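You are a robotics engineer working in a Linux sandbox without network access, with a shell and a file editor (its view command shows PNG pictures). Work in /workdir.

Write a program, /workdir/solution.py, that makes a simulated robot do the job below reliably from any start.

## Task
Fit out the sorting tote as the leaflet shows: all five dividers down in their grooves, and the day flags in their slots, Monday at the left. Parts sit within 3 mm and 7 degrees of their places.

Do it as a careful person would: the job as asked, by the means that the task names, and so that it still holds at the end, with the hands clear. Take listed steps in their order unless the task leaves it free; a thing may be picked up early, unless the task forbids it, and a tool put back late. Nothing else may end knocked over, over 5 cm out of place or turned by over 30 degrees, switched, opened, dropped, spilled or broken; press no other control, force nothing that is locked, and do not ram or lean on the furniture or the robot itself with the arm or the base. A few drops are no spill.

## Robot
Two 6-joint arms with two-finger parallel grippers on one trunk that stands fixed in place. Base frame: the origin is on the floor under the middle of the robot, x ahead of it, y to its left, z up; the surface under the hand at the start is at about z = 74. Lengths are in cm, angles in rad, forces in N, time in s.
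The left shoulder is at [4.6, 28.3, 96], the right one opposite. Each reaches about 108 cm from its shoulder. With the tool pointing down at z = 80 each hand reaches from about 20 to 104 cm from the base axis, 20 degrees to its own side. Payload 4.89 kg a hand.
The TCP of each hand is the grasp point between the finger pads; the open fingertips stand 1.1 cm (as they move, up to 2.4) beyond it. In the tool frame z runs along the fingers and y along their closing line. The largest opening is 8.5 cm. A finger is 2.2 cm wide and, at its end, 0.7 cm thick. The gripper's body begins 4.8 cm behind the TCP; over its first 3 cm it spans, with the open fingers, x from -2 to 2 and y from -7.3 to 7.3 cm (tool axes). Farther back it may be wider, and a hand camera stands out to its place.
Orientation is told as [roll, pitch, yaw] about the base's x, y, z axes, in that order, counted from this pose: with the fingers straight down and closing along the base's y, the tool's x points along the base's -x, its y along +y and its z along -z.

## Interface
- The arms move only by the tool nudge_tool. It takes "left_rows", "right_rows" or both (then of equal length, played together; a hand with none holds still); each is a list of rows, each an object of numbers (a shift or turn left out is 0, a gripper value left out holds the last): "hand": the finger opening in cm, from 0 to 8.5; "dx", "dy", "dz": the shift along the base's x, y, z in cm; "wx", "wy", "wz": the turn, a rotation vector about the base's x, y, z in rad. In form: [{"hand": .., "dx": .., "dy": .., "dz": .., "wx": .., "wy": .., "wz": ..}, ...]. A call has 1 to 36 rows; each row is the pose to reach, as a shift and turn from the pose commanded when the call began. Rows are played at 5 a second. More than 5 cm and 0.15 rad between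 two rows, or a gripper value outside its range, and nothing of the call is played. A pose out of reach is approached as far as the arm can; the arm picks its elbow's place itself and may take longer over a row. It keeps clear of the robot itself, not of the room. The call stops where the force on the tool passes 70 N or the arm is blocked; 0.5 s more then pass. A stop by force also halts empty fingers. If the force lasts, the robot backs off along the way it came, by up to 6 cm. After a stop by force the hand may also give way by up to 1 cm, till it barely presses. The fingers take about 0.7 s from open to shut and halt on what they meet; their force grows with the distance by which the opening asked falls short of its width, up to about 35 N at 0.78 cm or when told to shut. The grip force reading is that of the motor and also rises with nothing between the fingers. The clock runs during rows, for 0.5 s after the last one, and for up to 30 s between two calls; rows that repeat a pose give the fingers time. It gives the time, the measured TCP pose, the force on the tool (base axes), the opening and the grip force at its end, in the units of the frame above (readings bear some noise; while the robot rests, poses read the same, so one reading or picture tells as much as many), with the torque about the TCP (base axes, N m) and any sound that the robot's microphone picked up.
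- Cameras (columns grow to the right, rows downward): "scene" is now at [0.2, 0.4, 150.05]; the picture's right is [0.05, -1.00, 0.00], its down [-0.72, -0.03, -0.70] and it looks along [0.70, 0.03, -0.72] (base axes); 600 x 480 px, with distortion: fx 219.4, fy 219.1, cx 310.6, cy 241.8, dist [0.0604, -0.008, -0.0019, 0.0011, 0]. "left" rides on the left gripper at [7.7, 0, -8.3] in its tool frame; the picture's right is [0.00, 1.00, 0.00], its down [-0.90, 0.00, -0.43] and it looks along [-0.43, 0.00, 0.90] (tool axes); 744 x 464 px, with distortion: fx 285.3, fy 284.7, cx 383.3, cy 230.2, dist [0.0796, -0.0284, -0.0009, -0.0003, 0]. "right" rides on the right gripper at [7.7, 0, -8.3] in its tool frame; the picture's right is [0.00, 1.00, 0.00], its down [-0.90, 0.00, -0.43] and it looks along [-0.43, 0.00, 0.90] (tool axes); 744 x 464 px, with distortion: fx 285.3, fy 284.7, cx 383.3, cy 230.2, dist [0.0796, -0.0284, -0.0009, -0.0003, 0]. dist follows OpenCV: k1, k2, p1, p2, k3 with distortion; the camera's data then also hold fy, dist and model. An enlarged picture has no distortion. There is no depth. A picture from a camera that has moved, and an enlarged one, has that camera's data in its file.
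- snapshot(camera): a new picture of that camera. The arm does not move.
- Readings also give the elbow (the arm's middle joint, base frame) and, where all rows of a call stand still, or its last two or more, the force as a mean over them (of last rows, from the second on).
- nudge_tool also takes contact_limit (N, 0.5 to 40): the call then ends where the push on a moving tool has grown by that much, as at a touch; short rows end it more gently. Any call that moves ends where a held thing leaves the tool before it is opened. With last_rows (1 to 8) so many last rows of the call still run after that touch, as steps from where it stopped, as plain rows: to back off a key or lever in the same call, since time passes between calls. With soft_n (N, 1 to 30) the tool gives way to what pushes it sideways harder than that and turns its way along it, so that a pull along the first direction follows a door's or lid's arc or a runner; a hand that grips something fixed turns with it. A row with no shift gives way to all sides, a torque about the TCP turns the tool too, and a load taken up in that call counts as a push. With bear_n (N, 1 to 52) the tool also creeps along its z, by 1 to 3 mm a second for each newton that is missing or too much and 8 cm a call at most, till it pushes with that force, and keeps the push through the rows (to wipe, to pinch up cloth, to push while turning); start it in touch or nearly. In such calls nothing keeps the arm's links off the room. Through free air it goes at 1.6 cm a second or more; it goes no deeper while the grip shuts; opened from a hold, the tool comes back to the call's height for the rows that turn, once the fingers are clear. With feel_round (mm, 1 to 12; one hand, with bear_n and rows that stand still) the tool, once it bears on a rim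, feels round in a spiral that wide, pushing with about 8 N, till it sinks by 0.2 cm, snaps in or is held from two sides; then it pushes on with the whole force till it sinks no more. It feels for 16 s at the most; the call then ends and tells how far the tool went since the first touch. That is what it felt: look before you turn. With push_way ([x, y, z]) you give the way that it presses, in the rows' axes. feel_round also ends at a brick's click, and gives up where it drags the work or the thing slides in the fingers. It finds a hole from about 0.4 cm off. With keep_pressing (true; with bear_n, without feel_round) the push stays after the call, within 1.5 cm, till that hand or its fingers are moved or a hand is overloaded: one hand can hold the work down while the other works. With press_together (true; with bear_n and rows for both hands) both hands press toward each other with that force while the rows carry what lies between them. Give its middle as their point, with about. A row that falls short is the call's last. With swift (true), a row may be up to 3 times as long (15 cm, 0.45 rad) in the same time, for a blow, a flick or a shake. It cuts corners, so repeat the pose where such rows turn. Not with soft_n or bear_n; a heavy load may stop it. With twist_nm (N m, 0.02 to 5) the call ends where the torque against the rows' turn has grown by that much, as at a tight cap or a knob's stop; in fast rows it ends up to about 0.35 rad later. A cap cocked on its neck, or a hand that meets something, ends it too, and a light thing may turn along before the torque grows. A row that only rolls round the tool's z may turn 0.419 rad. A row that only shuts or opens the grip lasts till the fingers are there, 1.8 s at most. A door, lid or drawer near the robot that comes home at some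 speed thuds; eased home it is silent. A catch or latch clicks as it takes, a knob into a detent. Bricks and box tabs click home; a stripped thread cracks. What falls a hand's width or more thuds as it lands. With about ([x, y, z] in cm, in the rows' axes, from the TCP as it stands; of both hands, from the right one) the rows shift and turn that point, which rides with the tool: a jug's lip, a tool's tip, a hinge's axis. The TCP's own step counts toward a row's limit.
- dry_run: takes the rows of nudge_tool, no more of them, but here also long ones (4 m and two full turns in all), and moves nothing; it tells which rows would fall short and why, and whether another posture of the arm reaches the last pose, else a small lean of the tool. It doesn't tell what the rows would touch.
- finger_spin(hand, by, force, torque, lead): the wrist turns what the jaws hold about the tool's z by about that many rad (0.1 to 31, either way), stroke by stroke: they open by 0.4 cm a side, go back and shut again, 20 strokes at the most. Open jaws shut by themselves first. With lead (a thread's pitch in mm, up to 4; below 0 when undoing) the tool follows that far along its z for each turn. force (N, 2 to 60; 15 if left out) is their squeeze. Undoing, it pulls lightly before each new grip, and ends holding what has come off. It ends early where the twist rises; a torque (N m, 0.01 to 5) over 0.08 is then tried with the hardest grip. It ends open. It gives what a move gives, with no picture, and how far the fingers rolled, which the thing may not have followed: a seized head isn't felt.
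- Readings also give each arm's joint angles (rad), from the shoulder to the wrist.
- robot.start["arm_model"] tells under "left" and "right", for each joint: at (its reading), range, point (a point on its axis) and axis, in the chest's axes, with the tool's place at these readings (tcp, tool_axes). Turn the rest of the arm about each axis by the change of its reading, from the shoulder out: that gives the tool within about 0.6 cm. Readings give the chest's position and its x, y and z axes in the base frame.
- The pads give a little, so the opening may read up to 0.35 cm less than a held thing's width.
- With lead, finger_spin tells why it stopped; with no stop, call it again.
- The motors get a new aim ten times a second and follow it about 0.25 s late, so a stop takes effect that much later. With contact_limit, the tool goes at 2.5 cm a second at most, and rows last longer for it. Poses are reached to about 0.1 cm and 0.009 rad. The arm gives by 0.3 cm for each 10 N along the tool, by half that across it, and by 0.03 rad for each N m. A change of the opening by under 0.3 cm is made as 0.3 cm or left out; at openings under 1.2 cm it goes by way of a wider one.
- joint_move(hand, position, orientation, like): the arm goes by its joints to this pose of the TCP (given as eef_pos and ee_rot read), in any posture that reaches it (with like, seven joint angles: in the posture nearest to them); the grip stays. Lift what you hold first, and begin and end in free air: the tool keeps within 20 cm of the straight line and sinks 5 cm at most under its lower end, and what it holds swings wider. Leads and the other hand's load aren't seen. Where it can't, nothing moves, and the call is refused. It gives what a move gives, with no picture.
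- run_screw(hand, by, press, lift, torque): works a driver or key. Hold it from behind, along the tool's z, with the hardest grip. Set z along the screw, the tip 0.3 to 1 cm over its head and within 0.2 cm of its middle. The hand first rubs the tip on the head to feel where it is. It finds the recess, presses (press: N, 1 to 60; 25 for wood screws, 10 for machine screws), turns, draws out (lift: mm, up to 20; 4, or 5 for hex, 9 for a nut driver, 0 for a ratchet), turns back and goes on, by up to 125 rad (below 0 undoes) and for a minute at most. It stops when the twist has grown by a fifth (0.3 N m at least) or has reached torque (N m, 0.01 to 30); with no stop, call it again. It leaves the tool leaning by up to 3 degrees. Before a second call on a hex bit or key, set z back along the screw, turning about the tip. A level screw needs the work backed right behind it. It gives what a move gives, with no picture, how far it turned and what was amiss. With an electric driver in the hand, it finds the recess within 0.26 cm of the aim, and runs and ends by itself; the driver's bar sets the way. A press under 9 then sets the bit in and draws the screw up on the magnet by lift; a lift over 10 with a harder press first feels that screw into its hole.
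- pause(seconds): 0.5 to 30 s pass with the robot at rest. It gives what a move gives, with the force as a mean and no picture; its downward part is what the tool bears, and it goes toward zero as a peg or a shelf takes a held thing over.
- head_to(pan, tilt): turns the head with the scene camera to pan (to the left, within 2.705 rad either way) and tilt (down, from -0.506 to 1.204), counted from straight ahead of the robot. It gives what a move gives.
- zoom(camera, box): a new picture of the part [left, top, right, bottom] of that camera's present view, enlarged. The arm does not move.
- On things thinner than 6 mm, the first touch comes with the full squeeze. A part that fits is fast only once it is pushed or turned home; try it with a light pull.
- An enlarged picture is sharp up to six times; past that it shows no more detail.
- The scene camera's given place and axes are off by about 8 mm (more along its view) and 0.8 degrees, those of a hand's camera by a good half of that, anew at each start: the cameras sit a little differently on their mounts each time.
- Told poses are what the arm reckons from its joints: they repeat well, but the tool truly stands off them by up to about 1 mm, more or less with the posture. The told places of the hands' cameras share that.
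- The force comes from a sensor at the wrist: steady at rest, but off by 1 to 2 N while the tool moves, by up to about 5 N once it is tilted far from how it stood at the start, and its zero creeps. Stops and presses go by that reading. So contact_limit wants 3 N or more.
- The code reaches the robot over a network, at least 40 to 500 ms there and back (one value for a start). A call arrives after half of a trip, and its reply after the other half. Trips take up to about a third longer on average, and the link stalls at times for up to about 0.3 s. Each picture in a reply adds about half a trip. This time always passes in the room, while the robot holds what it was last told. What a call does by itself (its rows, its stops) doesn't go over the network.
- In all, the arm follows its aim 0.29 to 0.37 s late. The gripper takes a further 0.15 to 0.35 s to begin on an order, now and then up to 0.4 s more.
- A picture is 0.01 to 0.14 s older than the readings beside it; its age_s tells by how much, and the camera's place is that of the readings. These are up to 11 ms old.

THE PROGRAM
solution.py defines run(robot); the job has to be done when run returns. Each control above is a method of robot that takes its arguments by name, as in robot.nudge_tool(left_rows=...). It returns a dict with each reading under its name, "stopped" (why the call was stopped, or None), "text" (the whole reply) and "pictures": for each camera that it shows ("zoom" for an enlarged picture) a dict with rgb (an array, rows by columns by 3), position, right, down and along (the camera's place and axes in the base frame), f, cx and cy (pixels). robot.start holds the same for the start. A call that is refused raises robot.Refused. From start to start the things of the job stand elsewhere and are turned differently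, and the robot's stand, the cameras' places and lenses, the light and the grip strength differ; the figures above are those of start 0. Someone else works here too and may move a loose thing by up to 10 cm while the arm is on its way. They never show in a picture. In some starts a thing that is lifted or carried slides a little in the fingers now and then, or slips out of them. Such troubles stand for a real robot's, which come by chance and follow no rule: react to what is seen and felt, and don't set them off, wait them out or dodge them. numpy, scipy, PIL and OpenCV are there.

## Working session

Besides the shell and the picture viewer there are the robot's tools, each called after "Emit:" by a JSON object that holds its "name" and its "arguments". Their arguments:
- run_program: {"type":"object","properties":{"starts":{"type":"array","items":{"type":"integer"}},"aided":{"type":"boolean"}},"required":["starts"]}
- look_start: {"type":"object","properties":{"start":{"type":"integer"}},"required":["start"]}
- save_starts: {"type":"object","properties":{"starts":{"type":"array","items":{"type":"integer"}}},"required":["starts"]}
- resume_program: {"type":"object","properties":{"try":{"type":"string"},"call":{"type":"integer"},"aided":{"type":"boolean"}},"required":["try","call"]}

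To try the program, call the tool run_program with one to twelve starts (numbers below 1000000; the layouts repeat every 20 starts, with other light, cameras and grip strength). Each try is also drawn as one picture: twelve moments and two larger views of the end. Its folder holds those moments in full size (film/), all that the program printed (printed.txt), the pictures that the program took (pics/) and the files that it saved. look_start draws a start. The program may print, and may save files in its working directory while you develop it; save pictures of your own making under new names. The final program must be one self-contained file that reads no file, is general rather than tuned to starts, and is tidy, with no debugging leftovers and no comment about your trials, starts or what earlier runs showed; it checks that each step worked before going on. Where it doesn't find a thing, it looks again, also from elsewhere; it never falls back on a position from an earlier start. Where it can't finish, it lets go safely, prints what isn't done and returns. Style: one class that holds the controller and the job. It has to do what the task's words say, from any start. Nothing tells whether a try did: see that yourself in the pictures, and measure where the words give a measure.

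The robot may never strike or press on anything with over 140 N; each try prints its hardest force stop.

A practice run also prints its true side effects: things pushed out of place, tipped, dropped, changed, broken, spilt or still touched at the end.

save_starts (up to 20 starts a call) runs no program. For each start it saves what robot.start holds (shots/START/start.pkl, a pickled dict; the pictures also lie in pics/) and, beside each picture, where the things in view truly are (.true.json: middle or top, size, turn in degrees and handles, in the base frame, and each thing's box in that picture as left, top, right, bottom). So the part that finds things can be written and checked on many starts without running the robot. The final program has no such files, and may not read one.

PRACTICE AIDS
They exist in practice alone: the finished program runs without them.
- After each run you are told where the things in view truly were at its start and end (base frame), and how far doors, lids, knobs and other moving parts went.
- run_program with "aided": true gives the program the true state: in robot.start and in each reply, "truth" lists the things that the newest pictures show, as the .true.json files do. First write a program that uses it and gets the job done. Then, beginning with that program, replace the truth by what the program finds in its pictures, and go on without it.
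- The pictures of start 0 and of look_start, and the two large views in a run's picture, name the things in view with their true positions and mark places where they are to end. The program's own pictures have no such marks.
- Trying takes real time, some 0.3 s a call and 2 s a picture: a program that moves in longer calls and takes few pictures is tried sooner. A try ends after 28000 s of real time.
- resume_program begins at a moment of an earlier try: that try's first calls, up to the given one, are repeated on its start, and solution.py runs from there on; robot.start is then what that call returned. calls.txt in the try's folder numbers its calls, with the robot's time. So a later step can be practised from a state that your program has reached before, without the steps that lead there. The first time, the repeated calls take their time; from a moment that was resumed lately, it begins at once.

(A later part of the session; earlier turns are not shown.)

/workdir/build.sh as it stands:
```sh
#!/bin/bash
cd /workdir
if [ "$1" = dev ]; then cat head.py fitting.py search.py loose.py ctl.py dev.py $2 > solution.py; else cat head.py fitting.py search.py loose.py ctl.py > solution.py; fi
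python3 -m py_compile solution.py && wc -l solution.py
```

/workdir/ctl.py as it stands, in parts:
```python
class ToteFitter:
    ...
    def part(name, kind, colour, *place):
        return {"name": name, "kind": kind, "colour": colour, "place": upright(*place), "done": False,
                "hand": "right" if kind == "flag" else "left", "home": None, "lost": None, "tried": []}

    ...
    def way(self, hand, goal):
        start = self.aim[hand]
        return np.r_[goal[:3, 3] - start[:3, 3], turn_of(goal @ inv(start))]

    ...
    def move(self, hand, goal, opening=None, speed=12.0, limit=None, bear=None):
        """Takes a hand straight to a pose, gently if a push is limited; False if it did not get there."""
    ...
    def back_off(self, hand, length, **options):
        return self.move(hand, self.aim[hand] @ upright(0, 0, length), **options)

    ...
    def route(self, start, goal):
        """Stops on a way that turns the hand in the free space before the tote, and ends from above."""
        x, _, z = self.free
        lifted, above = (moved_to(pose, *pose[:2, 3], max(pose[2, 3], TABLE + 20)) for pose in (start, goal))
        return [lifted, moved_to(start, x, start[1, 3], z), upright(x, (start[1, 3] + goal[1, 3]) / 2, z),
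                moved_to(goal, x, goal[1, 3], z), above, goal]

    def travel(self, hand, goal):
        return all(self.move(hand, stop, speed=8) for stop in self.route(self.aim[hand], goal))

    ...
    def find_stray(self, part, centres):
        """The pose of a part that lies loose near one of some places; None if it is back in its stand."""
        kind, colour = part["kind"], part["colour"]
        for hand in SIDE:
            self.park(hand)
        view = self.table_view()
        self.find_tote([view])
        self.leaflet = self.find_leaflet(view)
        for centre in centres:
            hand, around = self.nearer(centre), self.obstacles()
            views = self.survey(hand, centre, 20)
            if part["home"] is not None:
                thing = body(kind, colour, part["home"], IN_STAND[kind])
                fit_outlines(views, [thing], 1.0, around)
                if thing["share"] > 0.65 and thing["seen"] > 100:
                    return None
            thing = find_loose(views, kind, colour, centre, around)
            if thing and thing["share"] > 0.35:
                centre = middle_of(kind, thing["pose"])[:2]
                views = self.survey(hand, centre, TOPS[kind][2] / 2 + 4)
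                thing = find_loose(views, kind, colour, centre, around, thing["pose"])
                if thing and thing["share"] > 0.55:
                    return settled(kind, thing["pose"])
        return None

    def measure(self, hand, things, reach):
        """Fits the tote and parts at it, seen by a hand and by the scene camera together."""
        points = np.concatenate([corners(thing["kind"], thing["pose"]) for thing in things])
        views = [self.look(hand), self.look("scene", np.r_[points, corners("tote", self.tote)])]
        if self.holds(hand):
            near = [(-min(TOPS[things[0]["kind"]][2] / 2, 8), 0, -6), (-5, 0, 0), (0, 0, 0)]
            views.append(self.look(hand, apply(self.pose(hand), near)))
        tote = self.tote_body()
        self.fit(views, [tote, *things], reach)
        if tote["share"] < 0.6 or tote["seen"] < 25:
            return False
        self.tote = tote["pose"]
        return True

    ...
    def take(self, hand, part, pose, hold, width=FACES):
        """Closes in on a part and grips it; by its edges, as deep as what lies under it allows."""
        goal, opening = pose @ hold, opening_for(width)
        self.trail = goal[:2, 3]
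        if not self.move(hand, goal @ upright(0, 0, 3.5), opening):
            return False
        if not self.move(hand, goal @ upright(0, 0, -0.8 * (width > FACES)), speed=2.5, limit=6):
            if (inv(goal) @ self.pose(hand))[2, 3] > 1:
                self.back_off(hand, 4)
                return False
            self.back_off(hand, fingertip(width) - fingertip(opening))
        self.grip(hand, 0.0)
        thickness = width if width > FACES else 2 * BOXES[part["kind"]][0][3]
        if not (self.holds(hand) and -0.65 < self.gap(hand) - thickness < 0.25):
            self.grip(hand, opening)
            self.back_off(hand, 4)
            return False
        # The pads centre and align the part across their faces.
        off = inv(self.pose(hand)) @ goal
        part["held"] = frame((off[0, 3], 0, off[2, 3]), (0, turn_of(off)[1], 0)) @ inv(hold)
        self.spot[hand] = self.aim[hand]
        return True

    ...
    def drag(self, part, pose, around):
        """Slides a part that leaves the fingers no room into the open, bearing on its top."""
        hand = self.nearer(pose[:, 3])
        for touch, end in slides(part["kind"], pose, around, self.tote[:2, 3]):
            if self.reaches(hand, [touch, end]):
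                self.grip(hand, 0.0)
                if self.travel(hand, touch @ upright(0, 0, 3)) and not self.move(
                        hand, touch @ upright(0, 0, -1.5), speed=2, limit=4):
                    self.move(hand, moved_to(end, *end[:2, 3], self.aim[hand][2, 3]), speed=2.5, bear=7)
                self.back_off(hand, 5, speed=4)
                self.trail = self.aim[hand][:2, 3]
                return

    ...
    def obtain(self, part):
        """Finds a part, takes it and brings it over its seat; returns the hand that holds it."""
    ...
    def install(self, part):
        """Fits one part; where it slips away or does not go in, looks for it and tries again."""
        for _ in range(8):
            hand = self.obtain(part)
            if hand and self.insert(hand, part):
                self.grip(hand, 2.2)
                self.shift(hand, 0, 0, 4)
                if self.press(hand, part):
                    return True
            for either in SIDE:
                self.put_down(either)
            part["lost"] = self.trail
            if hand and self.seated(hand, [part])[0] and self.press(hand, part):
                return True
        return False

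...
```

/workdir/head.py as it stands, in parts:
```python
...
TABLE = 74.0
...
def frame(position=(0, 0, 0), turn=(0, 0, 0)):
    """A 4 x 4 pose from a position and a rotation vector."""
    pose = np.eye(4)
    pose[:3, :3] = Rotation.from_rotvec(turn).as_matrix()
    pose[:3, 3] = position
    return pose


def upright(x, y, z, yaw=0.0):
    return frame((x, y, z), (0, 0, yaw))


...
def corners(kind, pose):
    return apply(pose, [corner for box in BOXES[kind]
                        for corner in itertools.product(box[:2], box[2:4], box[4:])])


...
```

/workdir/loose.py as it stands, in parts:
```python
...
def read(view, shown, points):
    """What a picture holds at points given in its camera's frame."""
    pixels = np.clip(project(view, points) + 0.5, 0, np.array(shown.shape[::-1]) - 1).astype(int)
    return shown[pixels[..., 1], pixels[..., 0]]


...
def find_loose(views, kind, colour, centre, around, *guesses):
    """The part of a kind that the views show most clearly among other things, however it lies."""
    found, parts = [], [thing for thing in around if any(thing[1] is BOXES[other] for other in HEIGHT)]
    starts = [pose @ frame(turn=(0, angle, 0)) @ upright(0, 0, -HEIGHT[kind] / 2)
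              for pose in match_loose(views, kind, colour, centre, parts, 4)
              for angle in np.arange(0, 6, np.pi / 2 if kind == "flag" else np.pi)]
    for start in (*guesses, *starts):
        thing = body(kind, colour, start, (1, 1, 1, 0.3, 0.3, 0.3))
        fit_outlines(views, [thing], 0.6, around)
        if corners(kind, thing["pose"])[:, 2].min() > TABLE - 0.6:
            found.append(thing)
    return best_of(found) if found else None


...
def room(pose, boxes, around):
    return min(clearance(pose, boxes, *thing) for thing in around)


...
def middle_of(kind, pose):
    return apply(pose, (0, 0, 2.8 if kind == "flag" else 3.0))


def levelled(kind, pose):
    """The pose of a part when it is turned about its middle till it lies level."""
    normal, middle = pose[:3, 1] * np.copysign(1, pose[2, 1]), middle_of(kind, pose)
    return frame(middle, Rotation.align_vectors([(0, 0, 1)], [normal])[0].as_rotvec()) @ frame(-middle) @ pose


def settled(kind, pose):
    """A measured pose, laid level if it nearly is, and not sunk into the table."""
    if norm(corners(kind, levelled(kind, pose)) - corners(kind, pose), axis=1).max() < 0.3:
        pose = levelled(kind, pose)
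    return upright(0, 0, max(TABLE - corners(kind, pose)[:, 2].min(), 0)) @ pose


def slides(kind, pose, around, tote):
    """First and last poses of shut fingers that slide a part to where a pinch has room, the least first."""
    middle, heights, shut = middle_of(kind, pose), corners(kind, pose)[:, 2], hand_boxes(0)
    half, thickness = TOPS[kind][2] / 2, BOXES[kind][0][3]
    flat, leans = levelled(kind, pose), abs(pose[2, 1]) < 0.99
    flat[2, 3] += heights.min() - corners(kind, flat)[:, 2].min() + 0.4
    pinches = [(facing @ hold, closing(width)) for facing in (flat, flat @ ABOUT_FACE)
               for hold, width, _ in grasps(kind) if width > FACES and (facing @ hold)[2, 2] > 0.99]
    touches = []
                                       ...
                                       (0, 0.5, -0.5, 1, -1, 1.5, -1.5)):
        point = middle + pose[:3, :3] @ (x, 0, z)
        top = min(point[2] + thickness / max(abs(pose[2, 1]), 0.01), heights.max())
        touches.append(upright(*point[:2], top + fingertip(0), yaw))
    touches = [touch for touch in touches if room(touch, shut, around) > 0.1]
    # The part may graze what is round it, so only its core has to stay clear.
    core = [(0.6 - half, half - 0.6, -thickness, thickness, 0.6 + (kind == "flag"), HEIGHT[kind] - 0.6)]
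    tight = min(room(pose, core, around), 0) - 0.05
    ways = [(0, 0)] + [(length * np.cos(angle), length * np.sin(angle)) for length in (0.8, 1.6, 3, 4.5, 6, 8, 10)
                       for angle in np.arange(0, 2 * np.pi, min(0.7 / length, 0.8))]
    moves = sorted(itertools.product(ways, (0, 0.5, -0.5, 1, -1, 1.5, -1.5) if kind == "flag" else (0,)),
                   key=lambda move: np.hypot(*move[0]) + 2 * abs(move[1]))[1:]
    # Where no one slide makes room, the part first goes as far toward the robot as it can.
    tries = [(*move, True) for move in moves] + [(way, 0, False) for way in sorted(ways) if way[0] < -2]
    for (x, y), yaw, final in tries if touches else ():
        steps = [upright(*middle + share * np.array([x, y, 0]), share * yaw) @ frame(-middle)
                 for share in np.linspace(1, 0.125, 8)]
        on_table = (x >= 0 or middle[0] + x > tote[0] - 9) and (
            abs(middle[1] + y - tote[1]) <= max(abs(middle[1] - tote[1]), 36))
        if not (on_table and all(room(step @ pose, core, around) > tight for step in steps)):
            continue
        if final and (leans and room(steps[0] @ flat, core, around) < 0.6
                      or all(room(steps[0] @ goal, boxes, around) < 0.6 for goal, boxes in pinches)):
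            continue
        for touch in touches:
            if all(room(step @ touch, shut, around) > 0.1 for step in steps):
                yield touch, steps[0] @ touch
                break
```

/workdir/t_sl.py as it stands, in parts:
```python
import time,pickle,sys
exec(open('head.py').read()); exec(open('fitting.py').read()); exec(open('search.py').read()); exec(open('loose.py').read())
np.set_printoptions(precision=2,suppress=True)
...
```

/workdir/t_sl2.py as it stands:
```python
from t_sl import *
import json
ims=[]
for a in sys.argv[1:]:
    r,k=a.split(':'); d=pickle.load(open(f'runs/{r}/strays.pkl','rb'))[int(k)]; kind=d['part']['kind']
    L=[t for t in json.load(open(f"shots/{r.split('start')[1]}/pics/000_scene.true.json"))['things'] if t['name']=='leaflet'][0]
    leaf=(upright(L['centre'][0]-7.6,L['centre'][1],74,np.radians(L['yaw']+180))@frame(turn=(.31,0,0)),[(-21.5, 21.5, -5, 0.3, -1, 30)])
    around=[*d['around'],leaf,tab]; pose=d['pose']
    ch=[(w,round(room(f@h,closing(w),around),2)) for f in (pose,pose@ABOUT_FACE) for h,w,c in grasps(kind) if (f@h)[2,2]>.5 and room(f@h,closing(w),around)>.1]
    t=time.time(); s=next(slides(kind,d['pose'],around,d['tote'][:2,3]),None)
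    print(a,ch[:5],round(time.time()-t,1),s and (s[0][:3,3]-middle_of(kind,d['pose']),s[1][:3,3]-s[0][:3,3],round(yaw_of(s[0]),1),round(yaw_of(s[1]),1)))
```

```bash
cd /workdir; for f in runs/01[02578]_*/log.txt; do grep -B3 "^> measure.*True" $f | grep "tote blue" | sed 's/.*seen/seen/; s/\[//' | awk -v f=$f '$8>0.07 || $9>0.07 {print f,$2,$4,$8,$9}'; done; python3 - <<'E'
def rep(f,*pairs):
    s=open(f).read()
    for a,b in pairs:
        assert s.count(a)==1,(f,a,s.count(a))
        s=s.replace(a,b)
    open(f,'w').write(s)
rep('loose.py',
('''        if corners(kind, thing["pose"])[:, 2].min() > TABLE - 0.6:''','''        # A divider may hang over the table's edge, so only its middle has to lie above the table.
        lowest = corners(kind, thing["pose"]) if kind == "flag" else [middle_of(kind, thing["pose"])]
        if np.min(lowest, 0)[2] > TABLE - 0.5:'''),
('''upright(0, 0, max(TABLE - corners(kind, pose)[:, 2].min(), 0)) @ pose''','''upright(0, 0, sunk if 0 < sunk < 0.6 else 0) @ pose'''),
('''        pose = levelled(kind, pose)
''','''        pose = levelled(kind, pose)
    sunk = TABLE - corners(kind, pose)[:, 2].min()
'''),
('def slides(kind, pose, around, tote):','def slides(kind, pose, around, tote, least):'))
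s=open('loose.py').read()
a=s.index('    ways = [(0, 0)] +'); b=s.index('        if final and (leans')
s=s[:a]+'''    ways = [length * np.array([np.cos(angle), np.sin(angle)]) for length in (0, 0.8, 1.6, 3, 4.5, 6, 8, 10)
            for angle in np.arange(0, 2 * np.pi, min(0.7 / length, 0.8) if length else 7) if length >= least]
    turns = (0, 0.5, -0.5, 1, -1, 1.5, -1.5) if kind == "flag" else (0,)
    tries = sorted(((way, yaw, True) for way in ways for yaw in turns if way.any() or yaw), key=lambda move: (
        norm(move[0]) + 2 * abs(move[1]) + 0.4 * norm(middle[:2] + move[0] - tote + (12, 0))))
    # Where no one slide makes room, the part first goes as far as it can, at best toward the robot.
    tries += [(way, 0, False) for way in sorted(ways, key=lambda way: way[0] - norm(way)) if norm(way) - way[0] > 4]
    for (x, y), yaw, final in tries if touches else ():
        steps = [upright(*middle + share * np.array([x, y, 0]), share * yaw) @ frame(-middle)
                 for share in np.linspace(1, 0.125, 8)]
        on_table = (x >= 0 or middle[0] + x > tote[0] - 9) and (
            abs(middle[1] + y - tote[1]) <= max(abs(middle[1] - tote[1]), 36))
        riding = upright(0, 0, 0.5 if leans and not final else 0) @ pose
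        if not (on_table and all(room(step @ riding, core, around) > tight for step in steps)):
            continue
'''+s[b:]
open('loose.py','w').write(s)
rep('ctl.py',
('around, self.tote[:2, 3]):','around, self.tote[:2, 3], 3 if part["tried"] else 0):'),
('''thing["share"] > 0.55:''','''thing["share"] > 0.65:'''),
('''        for _ in range(8):
            hand = self.obtain(part)''','''        self.trail = part["lost"]
        for _ in range(10):
            hand = self.obtain(part)'''),
('''        return all(self.move(hand, stop, speed=8) for stop in self.route(self.aim[hand], goal))''',
 '''        *stops, last = self.route(self.aim[hand], goal)
        return all(self.move(hand, stop, speed=8) for stop in stops) and self.move(hand, last, speed=4, limit=10)'''),
('''goal @ upright(0, 0, 3.5), opening):
            return False''','''goal @ upright(0, 0, 3.5), opening, speed=4, limit=10):
            self.back_off(hand, 4)
            return False'''),
('''        if tote["share"] < 0.6 or tote["seen"] < 25:''','''        if tote["share"] < 0.6 or tote["seen"] < 25 or tote["spread"][:2].max() > 0.15:'''))
E
sed -i "s/d\['tote'\]\[:2,3\])/d['tote'][:2,3],3 if d['part']['tried'] else 0)/" t_sl.py t_sl2.py; python3 t_sl.py 018_start10:{7,8} 018_start5:{9,11} 015_start3:0 015_start7:1 015_start16:0 015_start18:5
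```

```text
runs/017_start16/log.txt 167 1.00 0.032 0.071
runs/018_start10/log.txt 173 0.98 0.032 1.
runs/018_start10/log.txt 170 0.98 0.032 1.
runs/018_start10/log.txt 169 0.98 0.032 1.
runs/018_start10/log.txt 170 0.98 0.032 1.
runs/018_start10/log.txt 170 0.98 0.032 1.
runs/018_start10/log.txt 170 0.98 0.032 1.
018_start10:7 4.5 (array([ 0.59, -0.66,  2.98]), array([ 3.48, -7.2 ,  0.  ]), np.float64(0.0), np.float64(0.0))
018_start10:8 4.5 (array([ 0.59, -0.66,  2.99]), array([ 3.48, -7.2 ,  0.  ]), np.float64(0.0), np.float64(0.0))
018_start5:9 0.1 (array([0. , 0. , 2.8]), array([-0.87,  2.87,  0.  ]), np.float64(0.0), np.float64(0.0))
018_start5:11 0.1 (array([0. , 0. , 2.8]), array([-0.87,  2.87,  0.  ]), np.float64(0.0), np.float64(0.0))
015_start3:0 0.5 (array([0.  , 0.  , 2.66]), array([-6.  , -0.05,  0.  ]), np.float64(1.0), np.float64(1.0))
015_start7:1 0.4 (array([0.  , 0.  , 2.62]), array([-9.8,  2. ,  0. ]), np.float64(0.0), np.float64(0.0))
015_start16:0 0.6 (array([0.  , 0.  , 2.66]), array([-9.16,  4.  ,  0.  ]), np.float64(0.0), np.float64(0.0))
015_start18:5 0.5 (array([0. , 0. , 2.8]), array([-0.52, -0.61,  0.  ]), np.float64(0.0), np.float64(0.5))
```

```bash
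cd /workdir; ./build.sh dev exp6.py
```

```text
1297 solution.py
```

Emit:
{"name": "run_program", "arguments": {"starts": [0,4,10,11,14,17], "aided": true}}

```text
start 0: the program ran to its end; ended at 1797 s after 924 calls; force stops 0; side effects: sorter long on the floor; picture: runs/019_start0/film.png
truly, at the start (base frame, cm): sorting tote middle [70.7, -1.7, 76.5], turned -91.0 degrees; long divider middle [73.9, 37.3, 77.8], turned -11.0 degrees; short divider middle [73.1, 33.4, 77.8], turned -11.0 degrees; short divider middle [72.4, 29.5, 77.8], turned -11.0 degrees; short divider middle [71.6, 25.5, 77.8], turned -11.0 degrees; short divider middle [70.8, 21.6, 77.8], turned -11.0 degrees; red day flag middle [70.3, -29.2, 77.0], turned -93.0 degrees; orange day flag middle [62.2, -31.9, 77.0], turned -93.0 degrees; yellow day flag middle [70.0, -35.4, 77.0], turned -93.0 degrees; green day flag middle [61.8, -38.0, 77.0], turned -93.0 degrees; purple day flag middle [62.5, -25.7, 77.0], turned -93.0 degrees; divider stand middle [72.4, 29.5, 75.2], turned -101.0 degrees; return label middle [60.9, -54.5, 81.5], turned -90.0 degrees; flag stand middle [66.2, -32.1, 75.1], turned -93.0 degrees; label feeder middle [64.9, -54.5, 77.7], turned -90.0 degrees; charger box middle [48.3, -54.5, 75.0], turned -94.0 degrees
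truly, at the end (base frame, cm): sorting tote middle [70.7, -1.7, 76.5], turned -91.0 degrees; long divider middle [14.6, 43.6, 0.2], turned 143.0 degrees; short divider middle [73.2, 33.6, 77.8], turned -11.0 degrees; short divider middle [72.3, 29.2, 77.8], turned -11.0 degrees; short divider middle [71.6, 25.5, 77.8], turned -11.0 degrees; short divider middle [70.8, 21.6, 77.8], turned -11.0 degrees; red day flag middle [70.3, -29.2, 77.0], turned -93.0 degrees; orange day flag middle [62.2, -31.9, 77.0], turned -93.0 degrees; yellow day flag middle [70.0, -35.4, 77.0], turned -93.0 degrees; green day flag middle [61.8, -38.0, 77.0], turned -93.0 degrees; purple day flag middle [62.5, -25.7, 77.0], turned -93.0 degrees; return label middle [60.9, -54.5, 81.5], turned -90.0 degrees; folded orange t-shirt middle [48.4, 57.7, 77.0], turned -89.0 degrees; charger box middle [48.3, -54.5, 75.0], turned -94.0 degrees; folded orange t-shirt middle [48.9, 58.2, 75.0], turned -91.0 degrees; earphone box middle [38.3, -54.5, 74.9], turned -87.0 degrees
lor drop17 takel nostray nostray nostray nostray nostray nostray nostray nostray nostray nostray nostray nostray nostray nostray nostray nostray nostray nostray False
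Not done: long divider, short divider 1, short divider 2, short divider 3, short divider 4, red flag, orange flag, yellow flag, green flag, purple flag
real 2143 cpu 449

start 4: the program ran to its end; ended at 557 s after 518 calls; force stops 0; side effects: none; picture: runs/019_start4/film.png
truly, at the start (base frame, cm): sorting tote middle [58.7, 3.0, 76.5], turned -84.0 degrees; long divider middle [64.3, 43.0, 77.8], turned -8.0 degrees; short divider middle [63.8, 39.0, 77.8], turned -8.0 degrees; short divider middle [63.2, 35.1, 77.8], turned -8.0 degrees; short divider middle [62.7, 31.1, 77.8], turned -8.0 degrees; short divider middle [62.2, 27.1, 77.8], turned -8.0 degrees; red day flag middle [67.8, -24.4, 77.0], turned -88.0 degrees; orange day flag middle [59.9, -27.8, 77.0], turned -88.0 degrees; yellow day flag middle [68.0, -30.6, 77.0], turned -88.0 degrees; green day flag middle [60.2, -34.0, 77.0], turned -88.0 degrees; purple day flag middle [59.7, -21.6, 77.0], turned -88.0 degrees; flag stand middle [63.9, -27.6, 75.1], turned -88.0 degrees; divider stand middle [63.2, 35.1, 75.2], turned -98.0 degrees; leaflet middle [79.0, 0.6, 88.2], turned -91.0 degrees; return label middle [50.9, -49.5, 81.5], turned -90.0 degrees; label feeder middle [54.9, -49.5, 77.7], turned -90.0 degrees
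truly, at the end (base frame, cm): sorting tote middle [58.7, 3.0, 76.5], turned -84.0 degrees; long divider middle [54.2, 41.5, 77.7], turned 4.0 degrees; short divider middle [63.8, 38.8, 77.8], turned -7.0 degrees; short divider middle [63.2, 35.1, 77.8], turned -7.0 degrees; short divider middle [62.7, 31.1, 77.8], turned -7.0 degrees; short divider middle [62.2, 27.1, 77.8], turned -7.0 degrees; red day flag middle [67.8, -24.4, 77.0], turned -88.0 degrees; orange day flag middle [59.9, -27.8, 77.0], turned -88.0 degrees; yellow day flag middle [68.0, -30.6, 77.0], turned -88.0 degrees; green day flag middle [60.2, -34.0, 77.0], turned -88.0 degrees; purple day flag middle [59.7, -21.6, 77.0], turned -88.0 degrees; return label middle [50.9, -49.5, 81.5], turned -90.0 degrees; label feeder middle [54.9, -49.5, 77.7], turned -90.0 degrees; charger box middle [38.3, -49.5, 75.0], turned -94.0 degrees; folded orange t-shirt middle [38.4, 62.7, 77.0], turned -89.0 degrees; divider stand middle [63.2, 35.1, 75.2], turned -97.0 degrees
lor drop15 takel stray(e0.1,t45/45,z77.7) drag stray(e0.1,t45/45,z77.7) drag stray(e0.1,t45/45,z77.7) drag stray(e0.1,t45/45,z77.7) drag stray(e0.1,t45/45,z77.7) drag stray(e0.1,t45/45,z77.7) drag stray(e0.1,t45/45,z77.7) drag stray(e0.1,t45/45,z77.7) drag stray(e0.1,t45/45,z77.7) drag False
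Not done: long divider, short divider 1, short divider 2, short divider 3, short divider 4, red flag, orange flag, yellow flag, green flag, purple flag
real 647 cpu 98

start 10: the program ran to its end; ended at 2113 s after 1005 calls; force stops 0; side effects: none; picture: runs/019_start10/film.png
truly, at the start (base frame, cm): sorting tote middle [66.7, -6.8, 76.5], turned -90.0 degrees; long divider middle [70.1, 33.4, 77.8], turned 1.0 degrees; short divider middle [70.2, 29.4, 77.8], turned 1.0 degrees; short divider middle [70.2, 25.4, 77.8], turned 1.0 degrees; short divider middle [70.3, 21.4, 77.8], turned 1.0 degrees; short divider middle [70.3, 17.4, 77.8], turned 1.0 degrees; red day flag middle [72.2, -31.1, 77.0], turned -82.0 degrees; orange day flag middle [64.8, -35.3, 77.0], turned -82.0 degrees; yellow day flag middle [73.1, -37.2, 77.0], turned -82.0 degrees; green day flag middle [65.6, -41.4, 77.0], turned -82.0 degrees; purple day flag middle [63.9, -29.1, 77.0], turned -82.0 degrees; divider stand middle [70.2, 25.4, 75.2], turned -89.0 degrees; flag stand middle [68.7, -34.7, 75.1], turned -82.0 degrees; leaflet middle [86.6, -5.7, 88.2], turned -91.0 degrees; return label middle [55.9, -59.5, 81.5], turned -90.0 degrees; label feeder middle [59.9, -59.5, 77.7], turned -90.0 degrees
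truly, at the end (base frame, cm): sorting tote middle [66.0, -6.6, 76.5], turned -90.0 degrees; long divider middle [65.2, -6.6, 77.4], turned -90.0 degrees; short divider middle [65.2, 2.7, 77.4], turned 0.0 degrees; short divider middle [65.2, -3.5, 77.4], turned 180.0 degrees; short divider middle [65.2, -9.7, 77.4], turned 0.0 degrees; short divider middle [65.1, -15.9, 77.4], turned 0.0 degrees; red day flag middle [76.4, -18.2, 74.4], turned -173.0 degrees; orange day flag middle [64.8, -35.3, 77.0], turned -82.0 degrees; yellow day flag middle [73.1, -37.2, 77.0], turned -82.0 degrees; green day flag middle [65.6, -41.4, 77.0], turned -82.0 degrees; purple day flag middle [63.9, -29.1, 77.0], turned -82.0 degrees; return label middle [55.9, -59.5, 81.5], turned -90.0 degrees; folded orange t-shirt middle [43.3, 52.7, 77.0], turned -89.0 degrees; folded orange t-shirt middle [43.9, 53.3, 75.0], turned -91.0 degrees; charger box middle [43.3, -59.5, 75.0], turned -94.0 degrees; label feeder middle [59.9, -59.5, 77.7], turned -90.0 degrees
lor takel tote-0,6 True
sh1 drop9 takel stray(e0.1,t0/0,z77.8) takel True
sh3 drop11 takel stray(e0.1,t86/86,z76.0) takel6.0 taker over True
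sh4 stand-7,-0 takel True
reg drop21 taker nostray nostray nostray nostray nostray nostray nostray nostray nostray nostray nostray nostray nostray nostray nostray nostray nostray nostray False
Not done: red flag, orange flag, yellow flag, green flag, purple flag
real 2361 cpu 162

start 11: the program ran to its end; ended at 590 s after 297 calls; force stops 0; side effects: none; picture: runs/019_start11/film.png
truly, at the start (base frame, cm): sorting tote middle [70.5, 4.0, 76.5], turned -81.0 degrees; long divider middle [75.8, 43.0, 77.8], turned -8.0 degrees; short divider middle [75.2, 39.0, 77.8], turned -8.0 degrees; short divider middle [74.7, 35.0, 77.8], turned -8.0 degrees; short divider middle [74.2, 31.1, 77.8], turned -8.0 degrees; short divider middle [73.6, 27.1, 77.8], turned -8.0 degrees; red day flag middle [72.4, -21.5, 77.0], turned -97.0 degrees; orange day flag middle [64.1, -23.5, 77.0], turned -97.0 degrees; yellow day flag middle [71.6, -27.7, 77.0], turned -97.0 degrees; green day flag middle [63.3, -29.7, 77.0], turned -97.0 degrees; purple day flag middle [64.9, -17.4, 77.0], turned -97.0 degrees; divider stand middle [74.7, 35.0, 75.2], turned -98.0 degrees; leaflet middle [91.7, 3.0, 88.2], turned -90.0 degrees; flag stand middle [68.0, -24.1, 75.1], turned -97.0 degrees; return label middle [60.9, -49.5, 81.5], turned -90.0 degrees
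truly, at the end (base frame, cm): sorting tote middle [70.2, 4.2, 76.5], turned -81.0 degrees; long divider middle [69.5, 4.1, 77.4], turned -81.0 degrees; short divider middle [75.2, 38.9, 77.8], turned -8.0 degrees; short divider middle [74.7, 35.0, 77.8], turned -8.0 degrees; short divider middle [66.7, 20.5, 77.0], turned 8.0 degrees; short divider middle [70.8, -5.1, 77.4], turned 9.0 degrees; red day flag middle [72.4, -21.5, 77.0], turned -97.0 degrees; orange day flag middle [64.1, -23.5, 77.0], turned -97.0 degrees; yellow day flag middle [71.6, -27.7, 77.0], turned -97.0 degrees; green day flag middle [63.3, -29.7, 77.0], turned -97.0 degrees; purple day flag middle [64.9, -17.4, 77.0], turned -97.0 degrees; return label middle [60.9, -49.5, 81.5], turned -90.0 degrees; charger box middle [48.3, -49.5, 75.0], turned -94.0 degrees; earphone box middle [38.3, -49.5, 74.9], turned -87.0 degrees; folded orange t-shirt middle [48.4, 62.7, 77.0], turned -89.0 degrees; label feeder middle [64.9, -49.5, 77.7], turned -90.0 degrees
truly, parts that move: brown mailer left inner wall turns from 90 (shut) to 0 (open) degrees: 0 at the start, 0 to 0 on the way, 0 at the end
lor stand-7,-1 takel True
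sh2 drop20 takel stray(e0.0,t14/14,z77.0) drag stray(e0.0,t14/14,z77.0) drag stray(e0.0,t14/14,z77.0) drag stray(e0.0,t14/14,z77.0) drag stray(e0.0,t14/14,z77.0) drag stray(e0.1,t14/14,z77.0) drag stray(e0.0,t14/14,z77.0) drag stray(e0.0,t14/14,z77.0) drag stray(e0.1,t14/14,z77.0) drag False
Not done: short divider 2, short divider 3, short divider 4, red flag, orange flag, yellow flag, green flag, purple flag
real 700 cpu 87

start 14: the program ran to its end; ended at 2688 s after 1169 calls; force stops 0; side effects: sorter long on the floor; picture: runs/019_start14/film.png
truly, at the start (base frame, cm): sorting tote middle [62.2, -12.1, 76.5], turned -92.0 degrees; long divider middle [64.0, 24.2, 77.8], turned 2.0 degrees; short divider middle [64.1, 20.2, 77.8], turned 2.0 degrees; short divider middle [64.2, 16.2, 77.8], turned 2.0 degrees; short divider middle [64.3, 12.2, 77.8], turned 2.0 degrees; short divider middle [64.4, 8.2, 77.8], turned 2.0 degrees; red day flag middle [62.1, -35.8, 77.0], turned -71.0 degrees; orange day flag middle [55.5, -41.4, 77.0], turned -71.0 degrees; yellow day flag middle [64.1, -41.7, 77.0], turned -71.0 degrees; green day flag middle [57.6, -47.3, 77.0], turned -71.0 degrees; purple day flag middle [53.5, -35.5, 77.0], turned -71.0 degrees; divider stand middle [64.2, 16.2, 75.2], turned -88.0 degrees; leaflet middle [81.7, -12.0, 88.2], turned -90.0 degrees; flag stand middle [59.3, -40.1, 75.1], turned -71.0 degrees; return label middle [50.9, -64.5, 81.5], turned -90.0 degrees; label feeder middle [54.9, -64.5, 77.7], turned -90.0 degrees
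truly, at the end (base frame, cm): sorting tote middle [62.2, -12.1, 76.5], turned -92.0 degrees; short divider middle [64.2, 21.3, 77.8], turned 1.0 degrees; short divider middle [64.3, 17.5, 77.8], turned 1.0 degrees; short divider middle [64.3, 13.5, 77.8], turned 1.0 degrees; short divider middle [64.4, 9.8, 77.8], turned 1.0 degrees; red day flag middle [62.1, -35.8, 77.0], turned -71.0 degrees; orange day flag middle [55.5, -41.4, 77.0], turned -71.0 degrees; yellow day flag middle [64.1, -41.7, 77.0], turned -71.0 degrees; green day flag middle [57.6, -47.3, 77.0], turned -71.0 degrees; purple day flag middle [53.5, -35.5, 77.0], turned -71.0 degrees; folded orange t-shirt middle [38.4, 47.7, 77.0], turned -89.0 degrees; return label middle [50.9, -64.5, 81.5], turned -90.0 degrees; folded orange t-shirt middle [38.9, 48.2, 75.0], turned -91.0 degrees; flag stand middle [59.3, -40.1, 75.1], turned -71.0 degrees; label feeder middle [54.9, -64.5, 77.7], turned -90.0 degrees; charger box middle [38.3, -64.5, 75.0], turned -94.0 degrees
lor drop20 takel insert-FAIL nostray nostray nostray nostray nostray nostray nostray nostray nostray nostray nostray nostray nostray nostray nostray nostray nostray nostray False
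Not done: long divider, short divider 1, short divider 2, short divider 3, short divider 4, red flag, orange flag, yellow flag, green flag, purple flag
real 3109 cpu 534

start 17: the program ran to its end; ended at 1365 s after 666 calls; force stops 0; side effects: none; picture: runs/019_start17/film.png
truly, at the start (base frame, cm): sorting tote middle [60.6, -6.0, 76.5], turned -97.0 degrees; long divider middle [67.8, 34.1, 77.8], turned 4.0 degrees; short divider middle [68.1, 30.1, 77.8], turned 4.0 degrees; short divider middle [68.3, 26.1, 77.8], turned 4.0 degrees; short divider middle [68.6, 22.1, 77.8], turned 4.0 degrees; short divider middle [68.8, 18.1, 77.8], turned 4.0 degrees; red day flag middle [66.8, -33.3, 77.0], turned -96.0 degrees; orange day flag middle [58.5, -35.5, 77.0], turned -96.0 degrees; yellow day flag middle [66.1, -39.4, 77.0], turned -96.0 degrees; green day flag middle [57.8, -41.7, 77.0], turned -96.0 degrees; purple day flag middle [59.1, -29.3, 77.0], turned -96.0 degrees; flag stand middle [62.4, -35.9, 75.1], turned -96.0 degrees; divider stand middle [68.3, 26.1, 75.2], turned -86.0 degrees; return label middle [50.9, -59.5, 81.5], turned -90.0 degrees; label feeder middle [54.9, -59.5, 77.7], turned -90.0 degrees; leaflet middle [80.3, -11.3, 88.2], turned -91.0 degrees
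truly, at the end (base frame, cm): sorting tote middle [59.7, -5.3, 76.5], turned -97.0 degrees; long divider middle [58.9, -5.1, 77.4], turned -97.0 degrees; short divider middle [60.1, 4.0, 77.4], turned -7.0 degrees; short divider middle [59.3, -2.1, 77.4], turned -7.0 degrees; short divider middle [58.5, -8.2, 77.4], turned -7.0 degrees; short divider middle [57.7, -14.4, 77.4], turned -7.0 degrees; red day flag middle [61.0, -24.6, 74.8], turned -61.0 degrees; orange day flag middle [58.1, -35.7, 77.0], turned -94.0 degrees; yellow day flag middle [65.8, -39.4, 77.0], turned -94.0 degrees; green day flag middle [57.7, -41.9, 77.0], turned -94.0 degrees; purple day flag middle [58.6, -29.6, 77.0], turned -94.0 degrees; return label middle [50.9, -59.5, 81.5], turned -90.0 degrees; folded orange t-shirt middle [38.3, 52.7, 77.0], turned -89.0 degrees; label feeder middle [54.9, -59.5, 77.7], turned -90.0 degrees; folded orange t-shirt middle [38.9, 53.3, 75.0], turned -91.0 degrees; charger box middle [38.3, -59.5, 75.0], turned -94.0 degrees
lor takel tote-3,5 True
sh1 drop21 takel stray(e0.1,t0/0,z80.3) takel True
sh2 stand-1,-2 takel True
sh3 drop13 takel stray(e0.1,t13/13,z78.5) takel True
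sh4 takel tote-1,2 True
reg drop15 taker stray(e0.2,t23/24,z76.2) drag stray(e0.2,t86/85,z74.9) drag stray(e0.2,t87/86,z74.8) drag stray(e0.2,t85/85,z74.8) drag stray(e0.2,t86/85,z74.8) drag stray(e0.3,t85/85,z74.8) drag stray(e0.3,t85/85,z74.8) drag stray(e0.2,t85/84,z74.8) drag stray(e0.2,t85/84,z74.8) drag False
Not done: red flag, orange flag, yellow flag, green flag, purple flag
real 1719 cpu 125
```

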